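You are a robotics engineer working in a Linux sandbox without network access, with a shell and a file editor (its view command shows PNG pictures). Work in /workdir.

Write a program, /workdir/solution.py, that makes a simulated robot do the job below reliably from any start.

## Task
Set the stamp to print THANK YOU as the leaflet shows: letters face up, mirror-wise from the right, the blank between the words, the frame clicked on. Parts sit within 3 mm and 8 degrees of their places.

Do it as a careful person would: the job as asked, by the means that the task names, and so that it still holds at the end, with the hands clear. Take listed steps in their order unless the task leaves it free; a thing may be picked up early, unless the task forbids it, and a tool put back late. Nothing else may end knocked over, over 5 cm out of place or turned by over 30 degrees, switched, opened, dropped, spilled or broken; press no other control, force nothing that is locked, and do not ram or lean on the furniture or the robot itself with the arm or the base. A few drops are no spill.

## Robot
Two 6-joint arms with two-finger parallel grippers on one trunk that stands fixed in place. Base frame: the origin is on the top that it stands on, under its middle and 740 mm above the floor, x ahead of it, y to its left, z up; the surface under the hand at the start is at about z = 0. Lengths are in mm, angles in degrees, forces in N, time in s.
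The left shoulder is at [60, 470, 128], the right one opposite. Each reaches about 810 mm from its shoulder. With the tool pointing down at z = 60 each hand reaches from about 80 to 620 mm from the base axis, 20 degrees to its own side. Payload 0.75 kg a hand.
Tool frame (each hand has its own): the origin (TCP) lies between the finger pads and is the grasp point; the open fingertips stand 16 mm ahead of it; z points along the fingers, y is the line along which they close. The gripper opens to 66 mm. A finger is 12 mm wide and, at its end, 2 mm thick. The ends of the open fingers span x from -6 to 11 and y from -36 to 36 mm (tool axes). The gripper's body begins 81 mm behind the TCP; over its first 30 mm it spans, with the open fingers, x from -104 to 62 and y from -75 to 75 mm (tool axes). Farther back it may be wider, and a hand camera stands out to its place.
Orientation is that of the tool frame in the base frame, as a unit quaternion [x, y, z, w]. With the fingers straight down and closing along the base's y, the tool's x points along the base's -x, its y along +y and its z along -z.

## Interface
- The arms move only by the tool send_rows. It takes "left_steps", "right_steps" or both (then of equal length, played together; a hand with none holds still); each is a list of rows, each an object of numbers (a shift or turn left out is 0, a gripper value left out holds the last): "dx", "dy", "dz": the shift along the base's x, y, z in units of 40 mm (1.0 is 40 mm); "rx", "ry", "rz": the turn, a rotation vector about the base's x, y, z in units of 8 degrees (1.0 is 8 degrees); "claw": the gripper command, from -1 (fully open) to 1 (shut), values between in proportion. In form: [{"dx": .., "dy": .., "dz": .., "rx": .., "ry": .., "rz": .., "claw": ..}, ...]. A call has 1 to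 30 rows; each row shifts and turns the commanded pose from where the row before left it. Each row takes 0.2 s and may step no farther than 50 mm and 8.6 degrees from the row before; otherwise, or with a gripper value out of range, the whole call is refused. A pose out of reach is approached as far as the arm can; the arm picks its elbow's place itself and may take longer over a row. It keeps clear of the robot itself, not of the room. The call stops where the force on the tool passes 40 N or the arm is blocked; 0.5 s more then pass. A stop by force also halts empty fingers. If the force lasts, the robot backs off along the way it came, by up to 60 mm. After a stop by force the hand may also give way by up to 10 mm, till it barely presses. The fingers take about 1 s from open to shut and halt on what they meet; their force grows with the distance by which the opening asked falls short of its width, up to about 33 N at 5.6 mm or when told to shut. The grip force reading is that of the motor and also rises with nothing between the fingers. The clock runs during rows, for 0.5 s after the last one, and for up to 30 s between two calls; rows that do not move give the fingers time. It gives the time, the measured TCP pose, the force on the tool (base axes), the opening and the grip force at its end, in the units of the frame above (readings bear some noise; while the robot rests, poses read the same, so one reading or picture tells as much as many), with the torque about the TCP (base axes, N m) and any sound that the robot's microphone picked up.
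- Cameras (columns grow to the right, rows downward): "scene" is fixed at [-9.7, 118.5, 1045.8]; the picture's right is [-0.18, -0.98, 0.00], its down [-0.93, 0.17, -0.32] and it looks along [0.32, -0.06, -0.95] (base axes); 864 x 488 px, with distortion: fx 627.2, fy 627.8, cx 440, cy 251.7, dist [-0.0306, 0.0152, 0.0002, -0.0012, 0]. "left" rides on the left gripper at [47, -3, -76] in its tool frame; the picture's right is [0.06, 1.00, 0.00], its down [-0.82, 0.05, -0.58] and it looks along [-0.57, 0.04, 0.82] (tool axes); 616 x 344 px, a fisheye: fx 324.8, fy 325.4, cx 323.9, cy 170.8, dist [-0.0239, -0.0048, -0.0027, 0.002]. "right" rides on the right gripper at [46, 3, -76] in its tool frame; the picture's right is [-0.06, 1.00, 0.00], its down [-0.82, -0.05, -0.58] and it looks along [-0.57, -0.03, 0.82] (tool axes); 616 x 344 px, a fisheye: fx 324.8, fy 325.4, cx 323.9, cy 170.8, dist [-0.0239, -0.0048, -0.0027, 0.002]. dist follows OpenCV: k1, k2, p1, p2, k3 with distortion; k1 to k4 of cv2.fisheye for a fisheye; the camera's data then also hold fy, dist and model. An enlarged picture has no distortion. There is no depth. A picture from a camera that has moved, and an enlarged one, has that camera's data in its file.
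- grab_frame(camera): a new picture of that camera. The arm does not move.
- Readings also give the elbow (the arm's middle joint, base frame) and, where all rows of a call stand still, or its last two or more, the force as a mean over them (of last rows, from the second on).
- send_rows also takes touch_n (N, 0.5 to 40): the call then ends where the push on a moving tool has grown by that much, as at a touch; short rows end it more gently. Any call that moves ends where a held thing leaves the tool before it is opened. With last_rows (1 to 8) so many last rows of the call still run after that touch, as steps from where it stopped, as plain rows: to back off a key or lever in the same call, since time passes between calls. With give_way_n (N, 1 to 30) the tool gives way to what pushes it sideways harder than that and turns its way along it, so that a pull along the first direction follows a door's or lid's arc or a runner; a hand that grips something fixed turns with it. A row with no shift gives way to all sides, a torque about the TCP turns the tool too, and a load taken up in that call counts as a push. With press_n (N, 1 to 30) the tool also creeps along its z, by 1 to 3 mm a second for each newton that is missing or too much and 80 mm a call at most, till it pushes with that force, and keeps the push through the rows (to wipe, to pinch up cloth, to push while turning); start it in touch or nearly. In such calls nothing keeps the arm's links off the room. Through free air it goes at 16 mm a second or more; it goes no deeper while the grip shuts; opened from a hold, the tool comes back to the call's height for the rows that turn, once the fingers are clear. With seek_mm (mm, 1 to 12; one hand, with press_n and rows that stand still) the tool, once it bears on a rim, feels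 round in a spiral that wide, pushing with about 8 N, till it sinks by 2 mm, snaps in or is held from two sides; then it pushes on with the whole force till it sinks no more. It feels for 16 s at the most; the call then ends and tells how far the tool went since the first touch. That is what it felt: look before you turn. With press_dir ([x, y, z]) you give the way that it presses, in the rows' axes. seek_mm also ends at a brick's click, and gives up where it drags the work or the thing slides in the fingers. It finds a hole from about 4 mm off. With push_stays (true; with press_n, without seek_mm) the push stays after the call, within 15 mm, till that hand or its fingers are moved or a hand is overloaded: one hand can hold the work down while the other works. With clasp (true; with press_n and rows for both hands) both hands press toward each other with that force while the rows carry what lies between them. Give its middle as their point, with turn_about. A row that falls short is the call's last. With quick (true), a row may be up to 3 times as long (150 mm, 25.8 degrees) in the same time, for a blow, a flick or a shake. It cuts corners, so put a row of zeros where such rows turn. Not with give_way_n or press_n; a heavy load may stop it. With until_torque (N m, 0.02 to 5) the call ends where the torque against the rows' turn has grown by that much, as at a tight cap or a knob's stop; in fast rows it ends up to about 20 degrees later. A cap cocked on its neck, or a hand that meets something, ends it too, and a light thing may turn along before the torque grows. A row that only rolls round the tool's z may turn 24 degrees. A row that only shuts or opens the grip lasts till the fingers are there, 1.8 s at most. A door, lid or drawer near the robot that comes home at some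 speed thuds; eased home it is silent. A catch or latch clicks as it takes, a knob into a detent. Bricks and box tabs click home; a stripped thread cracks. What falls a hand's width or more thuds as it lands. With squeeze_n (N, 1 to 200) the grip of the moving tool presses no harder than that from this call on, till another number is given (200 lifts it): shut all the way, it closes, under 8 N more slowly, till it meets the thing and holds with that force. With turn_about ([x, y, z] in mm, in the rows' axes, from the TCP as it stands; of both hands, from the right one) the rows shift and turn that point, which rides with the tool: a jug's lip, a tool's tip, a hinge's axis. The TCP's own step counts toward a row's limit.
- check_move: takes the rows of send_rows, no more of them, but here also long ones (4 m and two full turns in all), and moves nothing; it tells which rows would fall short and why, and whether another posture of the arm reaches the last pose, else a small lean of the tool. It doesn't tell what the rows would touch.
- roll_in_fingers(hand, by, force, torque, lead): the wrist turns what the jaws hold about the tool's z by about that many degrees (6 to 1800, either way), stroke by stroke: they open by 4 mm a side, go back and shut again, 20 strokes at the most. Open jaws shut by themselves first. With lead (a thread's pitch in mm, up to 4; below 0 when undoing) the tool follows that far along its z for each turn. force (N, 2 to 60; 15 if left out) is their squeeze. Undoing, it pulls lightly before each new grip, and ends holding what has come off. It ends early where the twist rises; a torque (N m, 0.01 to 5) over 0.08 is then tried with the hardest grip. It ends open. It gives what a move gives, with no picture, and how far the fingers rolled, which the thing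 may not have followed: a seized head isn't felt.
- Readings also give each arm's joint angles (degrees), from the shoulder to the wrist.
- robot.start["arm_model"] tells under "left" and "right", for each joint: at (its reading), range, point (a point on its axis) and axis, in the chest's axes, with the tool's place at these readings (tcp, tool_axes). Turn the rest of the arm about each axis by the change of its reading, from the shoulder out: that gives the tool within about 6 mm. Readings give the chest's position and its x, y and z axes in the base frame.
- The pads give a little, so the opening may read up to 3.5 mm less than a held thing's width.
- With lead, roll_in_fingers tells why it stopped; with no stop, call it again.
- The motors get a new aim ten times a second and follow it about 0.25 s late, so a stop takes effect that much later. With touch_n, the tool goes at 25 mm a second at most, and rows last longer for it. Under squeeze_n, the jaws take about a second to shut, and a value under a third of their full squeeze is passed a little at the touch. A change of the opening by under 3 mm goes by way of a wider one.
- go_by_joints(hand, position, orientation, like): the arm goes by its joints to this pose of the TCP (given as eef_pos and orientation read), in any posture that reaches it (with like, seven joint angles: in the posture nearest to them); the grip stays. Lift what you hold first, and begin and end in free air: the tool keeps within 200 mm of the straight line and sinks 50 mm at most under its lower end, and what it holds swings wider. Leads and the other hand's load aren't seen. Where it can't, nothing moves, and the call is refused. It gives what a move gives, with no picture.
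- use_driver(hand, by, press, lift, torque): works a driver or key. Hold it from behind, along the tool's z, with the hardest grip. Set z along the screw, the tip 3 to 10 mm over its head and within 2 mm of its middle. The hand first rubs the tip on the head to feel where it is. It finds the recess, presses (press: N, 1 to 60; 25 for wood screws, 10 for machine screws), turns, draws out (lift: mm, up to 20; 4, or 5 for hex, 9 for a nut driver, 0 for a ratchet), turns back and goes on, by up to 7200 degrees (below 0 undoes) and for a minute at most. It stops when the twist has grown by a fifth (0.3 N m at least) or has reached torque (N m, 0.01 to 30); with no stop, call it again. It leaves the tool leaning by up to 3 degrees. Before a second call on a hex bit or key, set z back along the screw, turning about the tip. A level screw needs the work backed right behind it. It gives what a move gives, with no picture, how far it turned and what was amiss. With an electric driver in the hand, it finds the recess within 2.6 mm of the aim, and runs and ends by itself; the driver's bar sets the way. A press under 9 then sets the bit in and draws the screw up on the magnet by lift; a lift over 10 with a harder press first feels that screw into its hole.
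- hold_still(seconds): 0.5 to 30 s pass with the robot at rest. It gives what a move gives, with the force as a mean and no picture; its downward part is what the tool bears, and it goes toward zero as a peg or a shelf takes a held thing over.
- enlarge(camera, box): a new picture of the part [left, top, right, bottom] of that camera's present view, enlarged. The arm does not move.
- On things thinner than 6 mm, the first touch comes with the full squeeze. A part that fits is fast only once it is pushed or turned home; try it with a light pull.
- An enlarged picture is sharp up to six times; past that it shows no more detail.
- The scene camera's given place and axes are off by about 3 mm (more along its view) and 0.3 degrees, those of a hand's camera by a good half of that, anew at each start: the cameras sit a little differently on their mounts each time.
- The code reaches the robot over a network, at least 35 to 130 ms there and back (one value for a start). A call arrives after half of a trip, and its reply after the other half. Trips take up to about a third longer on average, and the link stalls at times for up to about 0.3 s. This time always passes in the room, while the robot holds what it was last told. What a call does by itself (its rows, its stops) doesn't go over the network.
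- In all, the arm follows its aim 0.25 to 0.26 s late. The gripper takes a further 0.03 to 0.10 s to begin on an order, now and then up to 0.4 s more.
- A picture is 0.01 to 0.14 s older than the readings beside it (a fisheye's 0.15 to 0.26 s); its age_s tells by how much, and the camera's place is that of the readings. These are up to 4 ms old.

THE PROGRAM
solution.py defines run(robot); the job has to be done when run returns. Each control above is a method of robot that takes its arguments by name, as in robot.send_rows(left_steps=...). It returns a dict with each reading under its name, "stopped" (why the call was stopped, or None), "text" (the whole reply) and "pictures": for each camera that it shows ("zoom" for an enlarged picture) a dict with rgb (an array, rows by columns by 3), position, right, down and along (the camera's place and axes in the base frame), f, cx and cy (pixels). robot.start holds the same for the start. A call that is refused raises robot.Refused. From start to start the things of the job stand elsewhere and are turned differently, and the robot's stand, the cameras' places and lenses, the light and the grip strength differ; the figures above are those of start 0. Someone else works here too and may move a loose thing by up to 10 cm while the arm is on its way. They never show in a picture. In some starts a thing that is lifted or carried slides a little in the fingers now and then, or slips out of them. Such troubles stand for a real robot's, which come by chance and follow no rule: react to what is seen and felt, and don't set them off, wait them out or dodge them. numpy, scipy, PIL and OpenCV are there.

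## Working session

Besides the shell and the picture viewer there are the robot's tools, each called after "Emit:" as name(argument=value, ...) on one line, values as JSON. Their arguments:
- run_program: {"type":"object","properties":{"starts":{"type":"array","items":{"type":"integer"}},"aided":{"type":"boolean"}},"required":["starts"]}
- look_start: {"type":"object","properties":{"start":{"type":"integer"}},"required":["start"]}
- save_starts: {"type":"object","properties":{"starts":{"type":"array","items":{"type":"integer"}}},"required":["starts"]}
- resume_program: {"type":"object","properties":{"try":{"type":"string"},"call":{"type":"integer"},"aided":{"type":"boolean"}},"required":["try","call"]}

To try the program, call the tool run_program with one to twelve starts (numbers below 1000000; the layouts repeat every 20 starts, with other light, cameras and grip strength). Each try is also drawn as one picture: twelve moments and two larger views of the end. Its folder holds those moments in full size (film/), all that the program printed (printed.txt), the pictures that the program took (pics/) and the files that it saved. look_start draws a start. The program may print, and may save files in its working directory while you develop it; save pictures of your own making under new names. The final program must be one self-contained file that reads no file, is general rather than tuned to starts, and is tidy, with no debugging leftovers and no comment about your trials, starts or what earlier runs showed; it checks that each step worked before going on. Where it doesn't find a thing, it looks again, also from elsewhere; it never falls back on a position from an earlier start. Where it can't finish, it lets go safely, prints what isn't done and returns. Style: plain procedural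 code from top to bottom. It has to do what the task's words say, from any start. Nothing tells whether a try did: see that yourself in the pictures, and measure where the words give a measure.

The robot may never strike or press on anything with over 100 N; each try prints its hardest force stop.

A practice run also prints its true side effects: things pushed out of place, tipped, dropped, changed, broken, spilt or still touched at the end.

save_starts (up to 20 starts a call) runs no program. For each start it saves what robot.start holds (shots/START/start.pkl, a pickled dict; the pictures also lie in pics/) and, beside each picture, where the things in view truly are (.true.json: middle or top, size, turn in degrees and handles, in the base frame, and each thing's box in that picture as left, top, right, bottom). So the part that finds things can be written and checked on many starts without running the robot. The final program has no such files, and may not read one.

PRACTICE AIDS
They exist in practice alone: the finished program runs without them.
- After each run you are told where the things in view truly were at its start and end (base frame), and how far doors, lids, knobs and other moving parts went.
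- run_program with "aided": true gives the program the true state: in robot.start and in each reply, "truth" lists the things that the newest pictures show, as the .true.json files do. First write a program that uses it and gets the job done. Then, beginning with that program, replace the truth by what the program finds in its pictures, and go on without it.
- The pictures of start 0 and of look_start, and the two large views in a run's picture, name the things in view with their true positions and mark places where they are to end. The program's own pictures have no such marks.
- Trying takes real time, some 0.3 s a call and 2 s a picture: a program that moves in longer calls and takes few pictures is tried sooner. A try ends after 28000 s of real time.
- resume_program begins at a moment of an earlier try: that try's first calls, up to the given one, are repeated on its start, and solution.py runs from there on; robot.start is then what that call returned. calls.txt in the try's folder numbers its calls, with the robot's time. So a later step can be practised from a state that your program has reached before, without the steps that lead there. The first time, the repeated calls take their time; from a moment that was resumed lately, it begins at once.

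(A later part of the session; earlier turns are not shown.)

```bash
    return frame_grips() if thing.name == "frame" else block_grips()


def at_carrying_height(T):
    return raised(T, max(0, CARRY_HEIGHT + 30 - T[2, 3]))


def strain(arm, T):
    """The cost of leaning the tool and of stretching the arm."""
    lean, reach = np.degrees(np.arccos(np.clip(-T[2, 2], -1, 1))), stretch(arm, at_carrying_height(T))
    if lean > 46 or reach > LONGEST_STRETCH - 5:
        return np.inf
    return lean / 3 + max(0, lean - 30) + .7 * max(0, reach - 550)


def hindrance(walls, arm, T, opening):
    """The cost of coming near other things with the tool at T or on its way there."""
    key = arm.hand, opening, T.round(2).tobytes()
    if key not in walls.efforts:
        gap = min(clearance(walls, way, opening) for way in (T, T @ pose(-20 * EZ), T @ LOOK_BACK, raised(T, 30)))
        possible = gap > .5 and all(posture(arm, way, 10) is not None for way in (T, at_carrying_height(T)))
        walls.efforts[key] = 30 / gap if possible else np.inf
    return walls.efforts[key]


def cheapest(walls, options):
    """The best of the options (cost, arm, opening, tool poses, anything), with its whole cost; or None."""
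    rough = [cost + sum(strain(arm, T) for T in poses) for cost, arm, _, poses, _ in options]
    lowest, best = np.inf, None
    for number in np.argsort(rough):
        cost = rough[number]
        if cost >= lowest:
            break
        _, arm, opening, poses, detail = options[number]
        for T in poses:
            cost += hindrance(walls, arm, T, opening) if cost < lowest else 0
        if cost < lowest:
            lowest, best = cost, Record(cost=cost, arm=arm, poses=poses, detail=detail)
    return best


def holds(job, thing, T, test=lambda grip: True):
    return [(arm, grip) for arm, grip in product(job.arms, grips_of(thing))
            if test(grip) and (T[2, :3] @ grip.pose[:3, 2]) < -.69 and strain(arm, T @ grip.pose) < np.inf]


def plan_insertion(job, walls, thing, T, seats):
    """The best way to take a thing that lies at T straight to one of its seats in the holder."""
    above = pose(4 * EZ) if thing.name == "frame" else np.eye(4)
    return cheapest(walls, [(grip.cost, arm, grip.opening, (T @ grip.pose, job.holder @ above @ goal @ grip.pose),
                             Record(grip=grip, seat=goal))
                            for arm, grip in holds(job, thing, T, lambda grip: grip.inserts) for goal in seats])


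def free_poses(job, thing, tilts):
    """Poses in which a thing could rest on clear and level ground."""
    walls, points = obstacles(job, thing, floor=False), corners_of(thing)
    outline, centring = shape_of(thing).edges[::12, :3], pose(-points.mean(0))
    places = grid(35, ((130, -260), (440, 260)))
    room = distances(walls, places + 20 * EZ)
    order = np.argsort(norm((places - [270, 0, 0]) * [.06, .12, 0], axis=1) - np.minimum(room, 75))
    chosen, poses = [], []
    for place in places[order]:
        if len(chosen) < 7 and all(norm(place - other) > 60 for other in chosen):
            fitting = []
            for tilt, yaw in product(tilts, range(0, 360, 30)):
                T = lying_on(surface(job, place), pose(place) @ spin(yaw * EZ) @ spin(tilt) @ centring, points)
                margins = board_margin(job, apply(T, outline))
                if (margins.min() > 10 or margins.max() < -14) and distances(walls, apply(T, outline)).min() > 14:
                    fitting.append(T)
            poses += fitting
            chosen += [place] * bool(fitting)
    return poses


def release_pose(thing, rest, held):
    """The tool's pose for setting a thing down; a block is left tipped, to right itself, where that saves lean."""
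    tool, points = rest @ inv(held), corners_of(thing)
    lean = np.degrees(np.arctan2(tool[2, 0], -tool[2, 2]))
    tip = np.sign(lean) * np.clip(abs(lean) - 32, 0, 16)
    middle = pose(apply(rest, points.mean(0)))
    tool = middle @ spin(-tip * tool[:3, 1]) @ inv(middle) @ tool
    tips = corners((-3, -10, 18), (9, 10, 18))
    return lying_on(apply(rest, points)[:, 2].min(), tool, np.vstack([apply(held, points), tips])), abs(tip)


def plan_transfer(job, walls, thing, targets):
    """The best way to set a thing down in one of the targets (cost of going on from there, pose)."""
    options = []
    for arm, grip in holds(job, thing, thing.pose):
        for cost, rest in targets:
            if rest[2, :3] @ grip.pose[:3, 2] < -.46:
                tool, tip = release_pose(thing, rest, inv(grip.pose))
                options.append((cost + tip + grip.cost, arm, grip.opening, (thing.pose @ grip.pose, tool),
                                Record(grip=grip, seat=None, rest=rest)))
    return cheapest(walls, options)


def plan_move(job, thing, seats):
    """Straight to the seat if that is easy; else by way of a free place, standing or, failing that, lying."""
    walls = obstacles(job, thing)
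    direct = plan_insertion(job, walls, thing, thing.pose, seats)
    if direct and direct.cost < 65:
        return direct
    onward = [(plan_insertion(job, walls, thing, T, seats), T) for T in free_poses(job, thing, [0 * EX])]
    targets = [(25 + plan.cost if seats else 0, T) for plan, T in onward if plan or not seats]
    plans = [plan for plan in (direct, plan_transfer(job, walls, thing, targets)) if plan]
    if plans or thing.name == "frame":
        return min(plans, key=lambda plan: plan.cost, default=None)
    targets = []
    for T in free_poses(job, thing, [90 * EY, -90 * EY, 101 * EX, -101 * EX])[::5]:
        righting = holds(job, thing, T, lambda grip: grip.pose[2, 2] < -.5)
        plan = cheapest(walls, [(0, arm, grip.opening, (T @ grip.pose,), None) for arm, grip in righting])
        targets += [(plan.cost, T)] if plan else []
    return plan_transfer(job, walls, thing, targets)


def plan_look(job, point, distance, arms, facing=EZ, along=None):
    """A pose from which a hand camera sees a point, if it can be from the side that faces a direction."""
    options = []
    for arm, yaw, pitch in product(arms, range(0, 360, 30), (-42, -28, -14, 0, 14)):
        T = pose(point, turn(yaw * EZ) @ turn(pitch * EY) @ DOWN) @ pose((.36 * distance - 20, 0, -distance))
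        cost = 2 * max(0, angle((T @ arm.mount)[:3, 3] - point, facing) - 45) + 15 * (arm is not job.busy)
        cost += .05 * norm(difference(T, tool_pose(arm))[3:])
        if along is not None:
            cost += 30 * abs(T[:3, 1] @ along)
        options.append((cost, arm, FULL_OPENING, (T,), None))
    return cheapest(obstacles(job), options)
E
cat > dev/src/50_survey.py <<'E'


# ---------------------------------------------------------------- finding the things

LEAFLET_AREA = (400, -300), (700, 300)
BLOCK_COUNT = len(WORD) + len(SPARES)


def headings(place, rest, yaws):
    return [pose(place) @ spin(yaw * EZ) @ rest for yaw in yaws]


def turned(T, yaws):
    return [moved(T, np.r_[0, 0, 0, yaw * EZ]) for yaw in yaws]


def middle_of(T):
    return apply(T, BLOCK_MIDDLE)


def resting_poses(place):
    """The ways in which a block can rest on a place, leaving out those that look alike."""
    return [T for tilt, stop in ((0 * EX, 180), (90 * EY, 360), (101 * EX, 360))
            for T in headings(place, lying_on(0, spin(tilt) @ pose(-BLOCK_MIDDLE)), range(0, stop, 15))]


def any_poses(middle):
    """Poses of a block, turned every way about its middle."""
    tilts = [(0, 0), (180, 0)] + list(product(range(26, 180, 32), range(0, 180, 45))) + [(90, 0)]
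    return [T for tilt, roll in tilts
            for T in headings(middle, spin(tilt * EY) @ spin(roll * EZ) @ pose(-BLOCK_MIDDLE), range(0, 360, 20))]


def stands_out(view, part, T):
    """From -1 to 1: how well the colours at the border of a large part's top suit that part."""
    if part.border is None:
        return 0
    inside, outside, tone = apply(T, part.border[0]), apply(T, part.border[1]), part.border[2]
    levels = np.log(sample(view.image, project(view, [inside, outside])) + 10) @ tone
    return np.mean(np.tanh((levels[0] - levels[1]) / .15) * in_sight(view, inside))


def search(view, part, rest, detail, places, yaws=range(0, 360, 5)):
    """The best fit of a large part that rests near any of the places."""
    def best(hits, count):
        return [T for _, T in sorted(hits, key=lambda hit: -hit[0] - .2 * stands_out(view, part, hit[1]))[:count]]

    hits = [hit for place in places for hit in slide_search(view, part, headings(place, rest, yaws), 65, detail)[:4]]
    for count, spacing, zoom in ((50, 1.5, 1), (16, .7, 2)):
        hits = [hit for T in best(hits, count) for hit in
                slide_search(view, part, turned(T, spacing * np.arange(-2, 3)), 8 / zoom / detail, zoom * detail)[:1]]
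    fits = [fit(view, part, T, RESTING, 1.2 / detail) for T in best(hits, 8)]
    return max(fits, key=lambda found: merit(found) + .5 * stands_out(view, part, found.pose),
               default=Record(pose=rest, score=0, share=0))


def refine(view, part, T, reach, slack=FREE, yaws=(0,)):
    """Fit a large part near a pose, from several heights and once more from the best fit."""
    guesses = [raised(guess, height) for guess in turned(T, yaws) for height in (-reach / 2, 0, reach / 2)]
    found = locate(view, part, guesses, reach, slack, 5, 1, min(1.6, 12 / reach))
    rolled = [found.pose @ spin(roll * EX) for roll in (-2.5, 0, 2.5)]
    return max([found] + [fit(view, part, start, slack) for start in rolled], key=merit)


def is_wooden(view, T):
    red, green, blue = sample(view.image, project(view, apply(T, corners((-4, -4, 5), (4, 4, 22))))[None])[0].mean(0)
    return red > 1.05 * green and red > 1.12 * blue


def gap_in_view(view, A, B):
    """How far apart two blocks seem in a picture, in mm."""
    return norm(project(view, middle_of(A)) - project(view, middle_of(B))) / pixels_per_mm(view, middle_of(A))


def identify(view, starts, slack):
    """Fit a block from some guesses and read its letter."""
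    readings = []
    for found in sorted((fit(view, block_shape(None), T, slack, 2) for T in starts), key=merit)[-3:]:
        name, T, clarity = read_letter(view, found.pose)
        plain = None
        if clarity < .3 or name == "blank":
            plain = fit(view, block_shape("blank"), found.pose, slack)
            found = max(found, plain, key=merit)
        else:
            found = fit(view, block_shape(name), T, slack)
        name, T, clarity = read_letter(view, found.pose)
        if name == "blank" and found is not plain:
            clarity *= .3
        score = merit(found) + .08 * clarity * (name != "blank") + .04 * T[2, 2]
        readings.append(Record(pose=T, name=name, clarity=clarity, score=score, share=found.share, checked=False))
    return max(readings, key=lambda block: block.score)


def find_blocks(view, guesses, reach, slack):
    """The blocks near these groups of guessed poses."""
    hits = [hit for group in guesses for hit in slide_search(view, block_shape(None), group, reach, 1.1, 2)]
    heaps, blocks = [], []
    for score, T in sorted((hit for hit in hits if hit[0] > .2), key=lambda hit: -hit[0])[:800]:
        heap = next((heap for heap in heaps if gap_in_view(view, heap[0], T) < 10), None)
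        if heap is not None:
            heap.append(T)
        elif score > .26 and is_wooden(view, T) and in_sight(view, apply(T, BLOCK_CORNERS)).mean() > .25:
            heaps.append([T])
    for heap in heaps:
        if all(gap_in_view(view, block.pose, heap[0]) > 14 for block in blocks if block.score > .75):
            standing = [T for T in heap[5:] if T[2, 2] > .9]
            blocks.append(identify(view, heap[:5] + standing[:2], slack))
    return distinct(view, [block for block in blocks if block.score > .7 and is_wooden(view, block.pose)])


def distinct(view, blocks):
    kept = []
    for block in sorted(blocks, key=lambda block: -block.score * (1 + block.share)):
        if all(gap_in_view(view, other.pose, block.pose) > 12 for other in kept):
            kept.append(block)
    return kept


def hide_behind_parts(job, view):
    """Leave out of a block's fit what the larger things and the seated letters cover."""
    view.covers = [(part, T) for part, T in known_parts(job) if all(T is not block.pose for block in job.blocks)]


def blocks_in(job, view, thorough):
    """All loose blocks in a picture; a thorough search also takes in those that lie on the holder or the frame."""
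    hide_behind_parts(job, view)
    places = np.array([place + surface(job, place) * EZ for place in grid(60)])
    pixels, edge = project(view, places), 35 * np.array([[pixels_per_mm(view, place)] for place in places])
    shown = ((pixels > -edge) & (pixels < view.masked.shape[::-1] + edge)).all(1) & (edge[:, 0] < 300)
    blocks = find_blocks(view, [resting_poses(place) for place in places[shown]], 33, RESTING)
    for T in (job.holder, job.frame and job.frame.pose) if thorough else ():
        if T is not None:
            tops = apply(T, [(x, 0, 12) for x in (-80, -27, 27, 80)])
            blocks += find_blocks(view, [any_poses(top) for top in tops[in_sight(view, tops + 20 * EZ)]], 30, LOOSE)
    return unseated(job, view, blocks)


def unseated(job, view, blocks):
    return [block for block in blocks
            if all(gap_in_view(view, job.holder @ seat(index), block.pose) > 9 for index in job.seated)]


def nearer_way_round(T, other):
    return min(T, T @ spin(180 * EZ), key=lambda way: norm(difference(way, other)[3:]))


def note_block(job, block):
    """Enter a block in the list, in place of what was known of it."""
    for old in list(job.blocks):
        near = norm(middle_of(old.pose) - middle_of(block.pose)) < 13
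        if near and old.clarity > block.clarity and angle(old.pose[:3, 2], block.pose[:3, 2]) < 25:
            block.name, block.clarity, block.pose = old.name, old.clarity, nearer_way_round(block.pose, old.pose)
        if near or (old.name == block.name and block.clarity > .8):
            job.blocks = [other for other in job.blocks if other is not old]
    job.blocks.append(block)


def scene_view(job, low, high):
    """An enlarged part of the scene camera's picture."""
    size = np.array(job.scene.masked.shape[::-1])
    box = [int(value) for value in (*np.clip(low, 0, size - 40), *np.clip(high, 40, size))]
    view = make_view(job.robot.enlarge(camera="scene", box=box)["pictures"]["zoom"])
    view.camera = job.levelling @ view.camera
    return view


def scene_closeup(job, part, T):
    pixels = project(job.scene, apply(T, part.edges[:, :3]))
    return scene_view(job, pixels.min(0) - 20, pixels.max(0) + 20)


def scene_tiles(job):
    """Enlarged pictures that cover the work area."""
    places = grid(30)
    places = places[in_sight(job.scene, places)]
    pixels, scale = project(job.scene, places), pixels_per_mm(job.scene, places.mean(0))
    size = np.array(job.scene.masked.shape[::-1]) * max(scale / 2.1, 1 / 6)
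    overlap = 40 * scale
    low, high = pixels.min(0) - overlap / 2, pixels.max(0) + overlap / 2
    counts = np.maximum(np.ceil((high - low - overlap) / (size - overlap)), 1).astype(int)
    for corner in product(*map(np.linspace, low, high - size, counts)):
        if (abs(pixels - corner - size / 2) < size / 2 - overlap / 2).all(1).any():
            yield scene_view(job, corner, corner + size)


def level_scene(job):
    """Find the board, and correct the scene camera's pose so that the board lies flat on the table."""
    whole = scene_view(job, (0, 0), job.scene.masked.shape[::-1])
    found = search(whole, board_shape(), pose(BOARD_HEIGHT * EZ), .15, grid(110), range(0, 180, 4))
    found = fit(scene_closeup(job, board_shape(), found.pose), board_shape(), found.pose, (8, 8, 8, .3, .3, 1), 6)
    job.board = pose((*found.pose[:2, 3], BOARD_HEIGHT), turn(heading(found.pose) * EZ))
    if found.score > .5:
        job.levelling = job.board @ inv(found.pose)


def find_leaflet(job, view):
    found = search(view, leaflet_shape(), spin(60 * EX), .15, grid(110, LEAFLET_AREA), range(-130, -49, 4))
    if merit(found) > .45 and stands_out(view, leaflet_shape(), found.pose) > .15:
        job.leaflet = found.pose


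def find_large(view, part, height, places, closeup):
    """The pose of the holder or the frame, or None."""
    rough = search(view, part, pose(height * EZ), .3, places)
    view = closeup(part, rough.pose)
    found = refine(view, part, rough.pose, 12, yaws=(-2, 0, 2))
    return found.pose if merit(found) > .68 and (not part.border or stands_out(view, part, found.pose) > .2) else None


def find_holder_and_frame(job, view, places, closeup):
    if job.holder is None:
        job.holder = find_large(view, holder_shape(job.seated), HOLDER_HEIGHT + 7, places, closeup)
    for height in (BOARD_HEIGHT + BATTEN_HEIGHT + FRAME_THICKNESS, 50):
        if job.frame is None:
            T = find_large(view, frame_shape(), height, places, closeup)
            job.frame = None if T is None else Record(name="frame", pose=T)


def survey(job, thorough):
    """Find the things with the scene camera; the arms are out of its way."""
    whole = scene_view(job, (0, 0), job.scene.masked.shape[::-1])
    find_leaflet(job, whole)
    job.holder = None
    if not any(arm.load is job.frame for arm in job.arms if arm.load):
        job.frame = None
    find_holder_and_frame(job, whole, grid(110), lambda part, T: scene_closeup(job, part, T))
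    if job.holder is not None or not job.seated:
        blocks = [block for view in scene_tiles(job) for block in blocks_in(job, view, thorough)]
        for block in distinct(job.scene, blocks)[::-1]:
            note_block(job, block)
    places = grid(150)
    spots = places[:, None] + grid(30, ((-75, -75), (75, 75)))
    hide_behind_parts(job, whole)
    brightness = sample(whole.image, project(whole, spots)).mean(2)
    open_to_view = in_sight(whole, spots.reshape(-1, 3)).reshape(brightness.shape)
    open_to_view &= brightness > .55 * np.median(brightness)
    promise = 400 * open_to_view.mean(1) if job.last_seen is None else norm(places - job.last_seen, axis=1)
    job.unsearched = list(places[np.argsort(promise)])
E
cat > dev/src/70_job.py <<'E'


# ---------------------------------------------------------------- looking with the hands

def look_from(job, point, distance, margin, arms=None, **wishes):
    """Take a hand camera to where it sees a point; gives the arm and the picture."""
    plan = plan_look(job, point, distance, arms or job.arms, **wishes)
    if plan is None:
        return None, None
    travel(job, plan.arm, plan.poses[0], opening=FULL_OPENING, rest=1)
    return plan.arm, hand_view(job, plan.arm, [point], margin)


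def calibrate_arm(job, arm):
    """Learn the bias of an arm's joints from its view of the holder or the frame."""
    landmarks = [(holder_shape(job.seated), job.holder), (frame_shape(), job.frame and job.frame.pose)]
    for part, T in landmarks:
        view = None if T is None else look_from(job, T[:3, 3], 170, 200, [arm])[1]
        if view:
            found = locate(view, part, turned(T, range(-10, 11, 2)), 70, tries=6, peaks=2, detail=.4)
            found = refine(view, part, found.pose, 8)
            if merit(found) > .6:
                learn_bias(arm, found.pose, T, (3, 3, 3, 1, 1, 1))
                return


def search_further(job):
    """Look with a hand camera at the next part of the table, for all that is still missing."""
    if not job.unsearched:
        job.searches += 1
        raise Mishap("something is missing")
    place = job.unsearched.pop(0)
    arm, view = look_from(job, place, 200, 200)
    if view:
        if job.leaflet is None:
            find_leaflet(job, view)
        nearby = place + grid(110, ((-110, -110), (110, 110)))
        find_holder_and_frame(job, view, nearby, lambda part, T: view)
        if job.holder is not None or not job.seated:
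            for block in blocks_in(job, view, job.last_seen is not None):
                note_block(job, block)


def update_holder(job, view, reach, slack=FREE):
    """Fit the holder near its known pose. Its pockets repeat, so a wide search also tries it shifted along them."""
    part = holder_shape(job.seated)
    found = refine(view, part, job.holder, reach, slack, (-3, 0, 3) if reach > 5 else (0,))
    if reach > 5:
        shifted = [found.pose @ pose(PITCH * count * EX) for count in range(-5, 6) if count]
        rival = locate(view, part, shifted, 2, slack, 2)
        found = rival if rival.score > found.score + .03 else found
    if found.score < .5:
        raise Mishap("the holder has moved")
    job.holder = found.pose


def level_by(job, arm, T, expected, points):
    """Learn the arm's bias from a thing seen at T, if it rests on level ground; gives its corrected pose."""
    ups = [EZ] if points is FRAME_CORNERS else [turn(tilt)[2] for tilt in RESTING_TILTS]
    up = T[:3, :3] @ min(ups, key=lambda way: angle(way, T[2, :3]))
    level = moved(T, np.r_[0, 0, 0, np.degrees(np.cross(up, EZ))])
    lowest, ground = apply(level, points)[:, 2].min(), surface(job, T[:3, 3])
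    if points is FRAME_CORNERS and lowest > ground + BATTEN_HEIGHT / 2:
        ground += BATTEN_HEIGHT
    if angle(up, EZ) > 4 or abs(lowest - ground) > 7:
        return T
    shift = (expected - T)[:3, 3] * [1, 1, 0]
    doubt = 3 if norm(shift) < 9 else 100
    return learn_bias(arm, T, pose(shift) @ lying_on(ground, level, points), (doubt, doubt, 1.5, .5, .5, 5))


def examine_block(job, arm, view, block):
    """Replace what is known of a block by what a close view shows there; gives the new entry, or None."""
    middle = middle_of(block.pose)
    if norm(np.maximum(abs(apply(inv(job.holder), middle)[:2]) - (104, 20), 0)) < 8:
        update_holder(job, view, 8)
    hide_behind_parts(job, view)
    place = np.r_[middle[:2], surface(job, middle)]
    guesses = [[block.pose], resting_poses(place)] if middle[2] < place[2] + 22 else [[block.pose]]
    found = unseated(job, view, find_blocks(view, guesses, 25, FREE))
    if not found or found[0].score < .78:
        found = distinct(view, found + unseated(job, view, find_blocks(view, [any_poses(middle)], 25, LOOSE)))
    if not found:
        job.blocks = [other for other in job.blocks if other is not block]
        job.last_seen = place
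        return None
    new = min(found, key=lambda other: norm(middle_of(other.pose) - middle) - 20 * (other.name == block.name))
    if new.name in SYMMETRIC:
        new.pose = nearer_way_round(new.pose, block.pose)
    new.pose, new.checked = level_by(job, arm, new.pose, block.pose, BLOCK_CORNERS), True
    if new.clarity > .6:
        new.clarity = 1.
    note_block(job, new)
    job.blocks = [other for other in job.blocks if other is not block]
    return new


def examine_frame(job, arm, view):
    found = refine(view, frame_shape(), job.frame.pose, 20, yaws=(-4, 0, 4))
    if found.score < .65:
        raise Mishap("the frame has moved")
    job.frame = Record(name="frame", pose=level_by(job, arm, found.pose, job.frame.pose, FRAME_CORNERS))
    return job.frame


def seats_of(name):
    goal = FRAME_SEAT if name == "frame" else seat(WORD.index(name))
    return [goal, goal @ spin(180 * EZ)] if name in SYMMETRIC else [goal]


def seat_error(job, thing):
    """The shift and the turn by which a thing is off its seat, in the holder's axes."""
    errors = [difference(inv(job.holder) @ thing.pose, goal) for goal in seats_of(thing.name)]
    return min(errors, key=norm)


def is_seated(job, thing):
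    error = seat_error(job, thing)
    return norm(error[:2]) < 2.5 and error[2] < 3 and norm(error[3:]) < 8


def settle_account(job, block):
    """Count a block as seated if it is; else it stays among the loose ones."""
    if block.name in WORD and is_seated(job, block):
        job.seated = tuple(sorted({*job.seated, WORD.index(block.name)}))
        job.blocks = [other for other in job.blocks if other is not block]
        job.last_seen = None
        return True
    return False


def check_letters(job):
    """Look along the whole row; a letter that is not plainly in its pocket is dealt with anew."""
    for indices in ((0, 1, 2, 3), (4, 5, 6, 7, 8)):
        middle = np.mean([middle_of(job.holder @ seat(index)) for index in indices], axis=0)
        arm, view = look_from(job, middle, 100, 65, along=job.holder[:3, 0])
        if view is None:
            continue
        update_holder(job, view, 8)
        for index in indices:
            view.covers = [(holder_shape(tuple(set(job.seated) - {index})), job.holder)]
            found = fit(view, block_shape(WORD[index]), job.holder @ seat(index), (2, 2, 1, 2, 2, 2))
            block = Record(name=WORD[index], pose=found.pose, clarity=1., checked=True)
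            if found.score < .5 or not is_seated(job, block):
                job.seated = tuple(other for other in job.seated if other != index)
                job.blocks.append(block)
    job.row_checked = len(job.seated) == len(WORD)


# ---------------------------------------------------------------- handling the parts

def grasp(job, arm, thing, grip):
    """Close the fingers on a thing that has just been looked at; tells whether they hold it."""
    goal = thing.pose @ grip.pose
    glide(job, arm, goal @ pose(-22 * EZ), opening=grip.opening, rest=1)
    glide(job, arm, goal, stride=8, rest=1, free=False)
    held = inv(tool_pose(arm)) @ thing.pose
    send(job, arm, [], opening=0, rest=4)
    if abs(arm.opening - grip.width) > 3:
        let_go(job, arm, grip.opening)
        return False
    held[1, 3] -= apply(held, corners_of(thing).mean(0))[1]
    arm.load, arm.held, arm.grip = thing, held, grip
    job.blocks = [other for other in job.blocks if other is not thing]
    return True


def let_go(job, arm, opening):
    """Open the fingers and draw them back; what they held is entered where it was left."""
    thing, arm.load = arm.load, None
    if thing:
        thing.pose = tool_pose(arm) @ arm.held
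        job.blocks += [thing] * (thing is not job.frame)
    send(job, arm, [], opening=opening, rest=2)
    glide(job, arm, tool_pose(arm) @ pose(-38 * EZ), rest=2, free=False)


def find_load(job, arm, view):
    """See how the load sits in the fingers."""
    tool, part = tool_pose(arm), shape_of(arm.load)
    found = locate(view, part, [tool @ arm.held], 3)
    if found.score < .75:
        pivot = tool @ pose((3, 0, 8))
        slid = [pivot @ pose(depth * EZ) @ spin(tilt * EY) @ inv(pivot) @ tool @ arm.held
                for depth, tilt in product((-3, 0, 3, 6), (-20, -10, -4, 0, 4, 10, 20))]
        found = max(found, locate(view, part, slid, 6, tries=6), key=lambda fitted: fitted.score)
    if found.score < .5 or abs(arm.opening - arm.grip.width) > 3:
        raise Mishap("the load has shifted")
    arm.load.pose, arm.held = found.pose, inv(tool) @ found.pose


def compare_with_seat(job, arm, goal, reach):
    """See the load and the holder in one picture; gives the load's error from its seat."""
    thing = arm.load
    around = corners((-30, 0, 12), (30, 0, 12)) * (2.5 if reach > 5 else 1, 1, 1)
    view = hand_view(job, arm, np.vstack([apply(tool_pose(arm) @ arm.held, corners_of(thing)),
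                                          apply(job.holder @ goal, around)]), 20)
    view.covers = [(holder_shape(job.seated), job.holder)] * (reach < 5)
    find_load(job, arm, view)
    view.covers = [(shape_of(thing), thing.pose)]
    update_holder(job, view, reach, (10, 10, 10, .3, .3, 5) if thing is job.frame else FREE)
    return seat_error(job, thing)


def insert(job, arm, goal):
    """Lower the load onto its seat and let go; tells whether it went down."""
    thing = arm.load
    first_touch = LETTER_HEIGHT - POCKET_DEPTH if thing is job.frame else POCKET_DEPTH

    def above(height):
        return job.holder @ pose(height * EZ) @ goal

    travel(job, arm, above(first_touch + 27) @ inv(arm.held), rest=2)
    compare_with_seat(job, arm, goal, 9)
    for _ in range(4):
        glide(job, arm, above(first_touch + 6.5) @ inv(arm.held), stride=8, rest=2)
        error = compare_with_seat(job, arm, goal, 4)
        if norm(error[:2]) > .8 and error[2] > first_touch + 3.5:
            steer(job, arm, [above(first_touch + 3)], rest=2)
            error = compare_with_seat(job, arm, goal, 4)
        if norm(error[:2]) < 2.5 and error[2] > first_touch - 6:
            steer(job, arm, [above(height) for height in np.arange(first_touch + 1.4, 1.5, -3.1)], rest=2, free=False)
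            error = compare_with_seat(job, arm, goal, 4)
        if norm(error[:2]) < 2.5 and error[2] < 6.5:
            let_go(job, arm, arm.grip.opening)
            return True
        glide(job, arm, raised(tool_pose(arm), max(10, first_touch + 20 - error[2])), free=False)
    return False


def set_down(job, arm, rest):
    """Leave the load at rest in a free place."""
    thing = arm.load
    travel(job, arm, raised(release_pose(thing, rest, arm.held)[0], 20), rest=2)
    find_load(job, arm, hand_view(job, arm, apply(tool_pose(arm) @ arm.held, corners_of(thing)), 20))
    glide(job, arm, raised(release_pose(thing, rest, arm.held)[0], -1.5), stride=6, rest=2, free=False)
    let_go(job, arm, arm.grip.opening)
    thing.pose = rest


def set_aside(job, arm):
    """Get rid of the load in the easiest free place, in whichever way it will rest there."""
    thing, options = arm.load, []
    for rest in free_poses(job, thing, RESTING_TILTS[:1] if thing is job.frame else RESTING_TILTS[:5]):
        tool, tip = release_pose(thing, rest, arm.held)
        options.append((tip + 40 * (rest[2, 2] < .9), arm, arm.grip.opening, (tool,), rest))
    plan = cheapest(obstacles(job, thing), options)
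    if plan is None:
        raise Mishap("there is no free place")
    set_down(job, arm, plan.detail)


def move_on(job, thing):
    """Take a thing one step toward its seat: there, or to a place from which that is easier."""
    seats = seats_of(thing.name) if thing.name else []
    plan = plan_move(job, thing, seats)
    if plan is None:
        job.searches += 1
        raise Mishap(f"there is no way to grip the {thing.name or 'block'}")
    arm, grip = plan.arm, plan.detail.grip
    travel(job, arm, thing.pose @ grip.pose @ LOOK_BACK, opening=min(grip.opening + 14, FULL_OPENING), rest=1)
    view = hand_view(job, arm, apply(thing.pose, corners_of(thing)), 32)
    seen = examine_frame(job, arm, view) if thing is job.frame else examine_block(job, arm, view, thing)
    if seen is None:
        raise Mishap("a block has moved")
    change = difference(seen.pose, thing.pose)
    if settle_account(job, seen) or seen.name != thing.name or norm(change[:3]) > 12 or norm(change[3:]) > 14:
        return
    if clearance(obstacles(job, seen), seen.pose @ grip.pose, grip.opening) < .2 or not grasp(job, arm, seen, grip):
        return
    if plan.detail.seat is None:
        set_down(job, arm, plan.detail.rest)
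    elif insert(job, arm, plan.detail.seat):
        confirm_seat(job, arm, seen)
    else:
        set_aside(job, arm)


def confirm_seat(job, arm, thing):
    """After letting go, see where the thing has come to rest."""
    expected = nearer_way_round(job.holder @ seats_of(thing.name)[0], thing.pose)
    view = hand_view(job, arm, apply(expected, corners_of(thing)), 35)
    view.covers = [(shape_of(thing), expected)]
    update_holder(job, view, 4, (10, 10, 10, .3, .3, 5))
    view.covers = [(holder_shape(job.seated), job.holder)]
    expected = nearer_way_round(job.holder @ seats_of(thing.name)[0], thing.pose)
    found = locate(view, shape_of(thing), [raised(expected, height) for height in (0, 5, 10)], 2, (3, 3, 3, 3, 3, 3))
    thing.pose = found.pose
    if found.score > .55:
        settle_account(job, thing)


def advance_letter(job, name):
    """Take the next step toward seating a letter: find it, make sure of it, or move it."""
    named = [block for block in job.blocks if block.name == name]
    unchecked = sorted((block for block in job.blocks if not block.checked), key=lambda block: block.clarity)
    unreadable = [block for block in job.blocks if block.checked and block.name is None]
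    spares_found = SPARES <= {block.name for block in job.blocks if block.clarity > .8}
    if named:
        block = max(named, key=lambda other: other.clarity)
        if block.clarity > .8 or block.checked or block.pose[2, 2] > .9:
            return move_on(job, block)
        return inspect(job, block)
    if unchecked and unchecked[0].clarity < .8:
        return inspect(job, unchecked[0])
    if unreadable and spares_found:
        return move_on(job, unreadable[0])
    if unchecked and not job.unsearched:
        return inspect(job, unchecked[0])
    return search_further(job)


def inspect(job, block):
    """Look at a block's letter from close by."""
    block.checked = True
    arm, view = look_from(job, middle_of(block.pose), 75, 45, facing=block.pose[:3, 2])
    seen = view and examine_block(job, arm, view, block)
    if seen:
        settle_account(job, seen)


def press_frame(job):
    """Press on both rails of the frame, in the middle and then toward its ends, till it clicks."""
    for x, force in ((0, 10), (0, 20), (55, 14), (-55, 14)):
        top = job.holder @ FRAME_SEAT @ pose((x, 0, 0))
        options = [(abs(pitch) + 10 * (arm is not job.busy) + .05 * norm(difference(T, tool_pose(arm))[3:]), arm, 26,
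                    (raised(T, 6),), T) for arm, yaw, pitch in product(job.arms, (0, 180), (0, -12, 12, -22, 22))
                   for T in [top @ pose(axes=turn(yaw * EZ) @ turn(pitch * EY) @ DOWN) @ pose((-3, 0, -16))]]
        plan = cheapest(obstacles(job, job.frame), options)
        if plan and not job.clicked:
            arm = plan.arm
            travel(job, arm, raised(plan.detail, 30), opening=26, rest=1)
            glide(job, arm, raised(plan.detail, 3), stride=8, rest=1, free=False)
            send(job, arm, [], rest=8, press_n=force, press_dir=[0, 0, -1])
            arm.command = forward(arm, arm.joints)[0]
            glide(job, arm, raised(tool_pose(arm), 70), free=False)
            park(job, arm)
            go_home(job, arm)


def advance_frame(job):
    error = seat_error(job, job.frame)
    if norm(error[:2]) < 4 and error[2] < 9 and norm(error[3:]) < 7 and not job.pressed:
        job.pressed = True
        press_frame(job)
    else:
        job.pressed = False
        move_on(job, job.frame)


def recover(job):
    """After a mishap: rise, get out of the way, look at everything again and put down what is still held."""
    arm = job.busy
    if arm:
        if arm.load and arm.opening < arm.grip.width - 5:
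            job.last_seen, arm.load = tool_pose(arm)[:3, 3] * [1, 1, 0], None
        glide(job, arm, at_carrying_height(raised(tool_pose(arm), 5)), free=False)
        park(job, arm)
    survey(job, thorough=job.last_seen is not None)
    for arm in job.arms:
        if arm.load:
            set_aside(job, arm)
    job.upset = job.row_checked = False


def next_step(job):
    missing = [name for index, name in enumerate(WORD) if index not in job.seated]
    if job.upset:
        recover(job)
    elif job.holder is None or job.frame is None:
        search_further(job)
    elif missing:
        advance_letter(job, missing[0])
    elif not job.row_checked:
        check_letters(job)
    else:
        advance_frame(job)


def start_job(robot):
    job = Record(robot=robot, arms=[make_arm(robot.start, hand) for hand in ("left", "right")], busy=None,
                 scene=make_view(robot.start["pictures"]["scene"]), levelling=np.eye(4),
                 board=None, leaflet=None, holder=None, frame=None, blocks=[], seated=(),
                 unsearched=[], last_seen=None, searches=0,
                 upset=False, row_checked=False, pressed=False, clicked=False)
    for arm in job.arms:
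        go_home(job, arm)
        calibrate_mount(job, arm)
    level_scene(job)
    survey(job, thorough=False)
    for arm in job.arms:
        calibrate_arm(job, arm)
    return job


def run(robot):
    job = start_job(robot)
    for _ in range(120):
        if job.clicked or job.searches > 3:
            break
        try:
            next_step(job)
        except Mishap as mishap:
            print("Looking again:", mishap)
            job.upset = True
    if job.busy:
        park(job, job.busy)
    missing = [name for index, name in enumerate(WORD) if index not in job.seated]
    if job.clicked and not missing:
        print("The stamp is set to THANK YOU and the frame is clicked on.")
    else:
        print("Not done:", ", ".join(missing + ["the frame"] * (not job.clicked)))
E
python - <<'E'
p='/workdir/dev/src/20_models.py'; s=open(p).read()
s=s.replace("FRAME_CORNERS =","RESTING_TILTS = 0 * EX, 90 * EY, -90 * EY, 101 * EX, -101 * EX, 180 * EX\nFRAME_CORNERS =",1)
open(p,'w').write(s)
p='/workdir/dev/src/45_plan.py'; s=open(p).read()
s=s.replace("[0 * EX])]","RESTING_TILTS[:1])]").replace("[90 * EY, -90 * EY, 101 * EX, -101 * EX])","RESTING_TILTS[1:5])")
open(p,'w').write(s)
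p='/workdir/dev/src/40_motion.py'; s=open(p).read()
s=s.replace("load=None, held=None)","load=None, held=None, grip=None)")
open(p,'w').write(s)
E
cat > dev/e1.py <<'E'
# planner on the true layouts
from lib import *
def true_job(s,rng):
    st=pickle.load(open(f'/workdir/shots/{s}/start.pkl','rb')); T=truths(s)
    job=Record(arms=[make_arm(st,h) for h in('left','right')],busy=None,seated=(),blocks=[])
    t=T['stamp project board']; job.board=pose((*t['centre'][:2],9),turn(EZ*t['yaw']))
    t=T['stamp leaflet']; job.leaflet=pose((*t['centre'][:2],0),turn(EZ*t['yaw']))@pose((0,-96.5,0))@spin(60*EX)
    job.holder=truth_pose(T['letter holder']); job.frame=Record(name='frame',pose=truth_pose(T['retaining frame']))
    for n,t in T.items():
        if 'block' in n:
            P=truth_pose(t)
            if t['tilt']>45: P=lying_on(surface(job,np.array(t['centre'])),pose(t['centre'])@spin(rng.uniform(0,360)*EZ)@spin(RESTING_TILTS[rng.integers(2)+(1 if t['tilt']<95 else 3)])@pose(-BLOCK_MIDDLE))
            job.blocks.append(Record(name='blank' if 'blank' in n else n.split()[1].upper(),pose=P))
    return job
if __name__=='__main__':
  for s in map(int,sys.argv[1:]):
    job=true_job(s,np.random.default_rng(s)); t0=time.time(); out=[]
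    for name in WORD+['frame']:
        th=job.frame if name=='frame' else next((b for b in job.blocks if b.name==name),None)
        if th is None: out.append(name+'?'); continue
        txt=name[0]+('~' if th.pose[2,2]<.9 else '')
        for k in range(4):
            p=plan_move(job,th,seats_of(name))
            if p is None: txt+=f' NONE{th.pose[:2,3]}'; break
            txt+=f"{p.arm.hand[0].upper() if k==0 else p.arm.hand[0]}{p.cost:.0f}"
            if p.detail.seat is not None: break
            th.pose=p.detail.rest; txt+='>'
        out.append(txt)
        if name!='frame': job.blocks=[b for b in job.blocks if b is not th]; job.seated+=(WORD.index(name),)
    print(s,' '.join(out),f'{time.time()-t0:.0f}s',[b.name for b in job.blocks if b.pose[2,2]<.9],flush=True)
E
python dev/build.py none; export OMP_NUM_THREADS=1; (python dev/e1.py 0 1 2 3 4 5 6 7 8 9 > /tmp/a.txt 2>&1 & python dev/e1.py 10 11 12 13 14 15 16 17 18 19 > /tmp/b.txt 2>&1; wait); cat /tmp/a.txt /tmp/b.txt
```

```text
0 TR9 HL36>r7 AR36 NL36>r7 KR7 bR13 Y~R65>l106>r7 OL47 UL41 fR21 19s []
1 TR31 HL7 AR18 NL7 KR9 bL7 YR8 OR7 UL7 fR21 1s []
2 TR7 HL23 AR7 N~L106>r7 KR29 bL22 YR7 OR7 UL24 fR21 5s []
3 TR12 H~L106>l7 AR13 NL7 KL28 bL7 YL7 O~R45>r119>l7 UR29 fR25 17s []
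4 TR8 HL26 AR7 NL17 KR7 bR7 Y~L118>l7 OR17 UL8 fR21 5s []
5 TR7 HL43>r14 AR13 NL47 KR7 bR7 YL50 OL31 UL28 fR21 5s []
6 TR7 HL26 AR7 NL17 KR7 bL9 YL7 OR17 UL8 fR21 1s []
7 TR8 HL28 AR7 NL29 KR29 b~L118>r7 YR17 OR7 U~L127>r17 fR21 10s []
8 TR7 HL37 AR7 NL30 KR8 bL23 YL21 OR7 UL15 fR21 1s []
9 TR51 HL26 AR8 NL19 KR13 bL9 YL7 OR17 UL9 fR21 1s []
10 TR9 HR14 A~R106>r7 NL17 KR7 bL9 YL7 OL7 UL9 fR21 6s []
11 TL26 HL22 AR8 NL16 KR7 b~L113>l7 YR15 O~L113>l7 UL7 fR29 11s []
12 TL7 HL7 AR7 NL7 KR8 bL7 YR19 OR7 UL17 fR22 1s []
13 TR7 HL43>r14 AR7 NL43>r14 K~L106>r7 bL36>r7 YL36>r7 OR7 UR49 fR21 17s []
14 TL33 H~L113>r7 AR7 NL17 KR7 bL9 YL7 OR17 UL10 fR21 5s []
15 TL7 HR27 AR22 NL7 KR15 bL7 YR10 O~R118>r7 UR25 fR29 5s []
16 TR7 HL17 AR20 NL8 KR7 bL21 YL7 OR7 UL7 fR21 1s []
17 TR7 HL36>r7 AR7 NL54 KR7 bL32 YL26 OR7 UR20 fR18 5s []
18 TR10 HL35 A~R106>r7 NL12 KR7 bL7 YL7 OR12 UL7 fR21 8s []
19 TR9 HL26 AR7 N~L106>r7 KL64 b~L127>r7 YL7 OR17 UL7 fR21 11s []
```

```bash
cd /workdir; ls dev dev/src runs | head -120; wc -l dev/src/*
```

```text
dev:
a1.py
a2.py
a3.py
a4.py
a5.py
a6.py
a7.py
a8.py
b1.py
b2.py
b3.py
b4.py
build.py
c1.py
c2.py
c3.py
c4.py
c5.py
c6.py
c7.py
c8.py
c9.py
core.py
d1.py
d2.py
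d3.py
d4.py
d5.py
devlib.py
dimfit.py
e1.py
exp_base.py
glyph.py
glyphs.pkl
kin.py
lib.py
looks.pkl
looks2.pkl
sheet.py
src
src_v1
util.py
vis0.py
x1.py
x2.py
x3.py
x4.py

dev/src:
10_base.py
20_models.py
30_vision.py
40_motion.py
45_plan.py
50_survey.py
70_job.py

runs:
002_start3
003_start4
004_start4
005_start1
005_start11
005_start14
005_start18
005_start3
005_start7
006_start5
006_start6
007_start6
008_start6
009_start0
009_start1
009_start6
   64 dev/src/10_base.py
  206 dev/src/20_models.py
  205 dev/src/30_vision.py
  274 dev/src/40_motion.py
  212 dev/src/45_plan.py
  238 dev/src/50_survey.py
  412 dev/src/70_job.py
 1611 total
```

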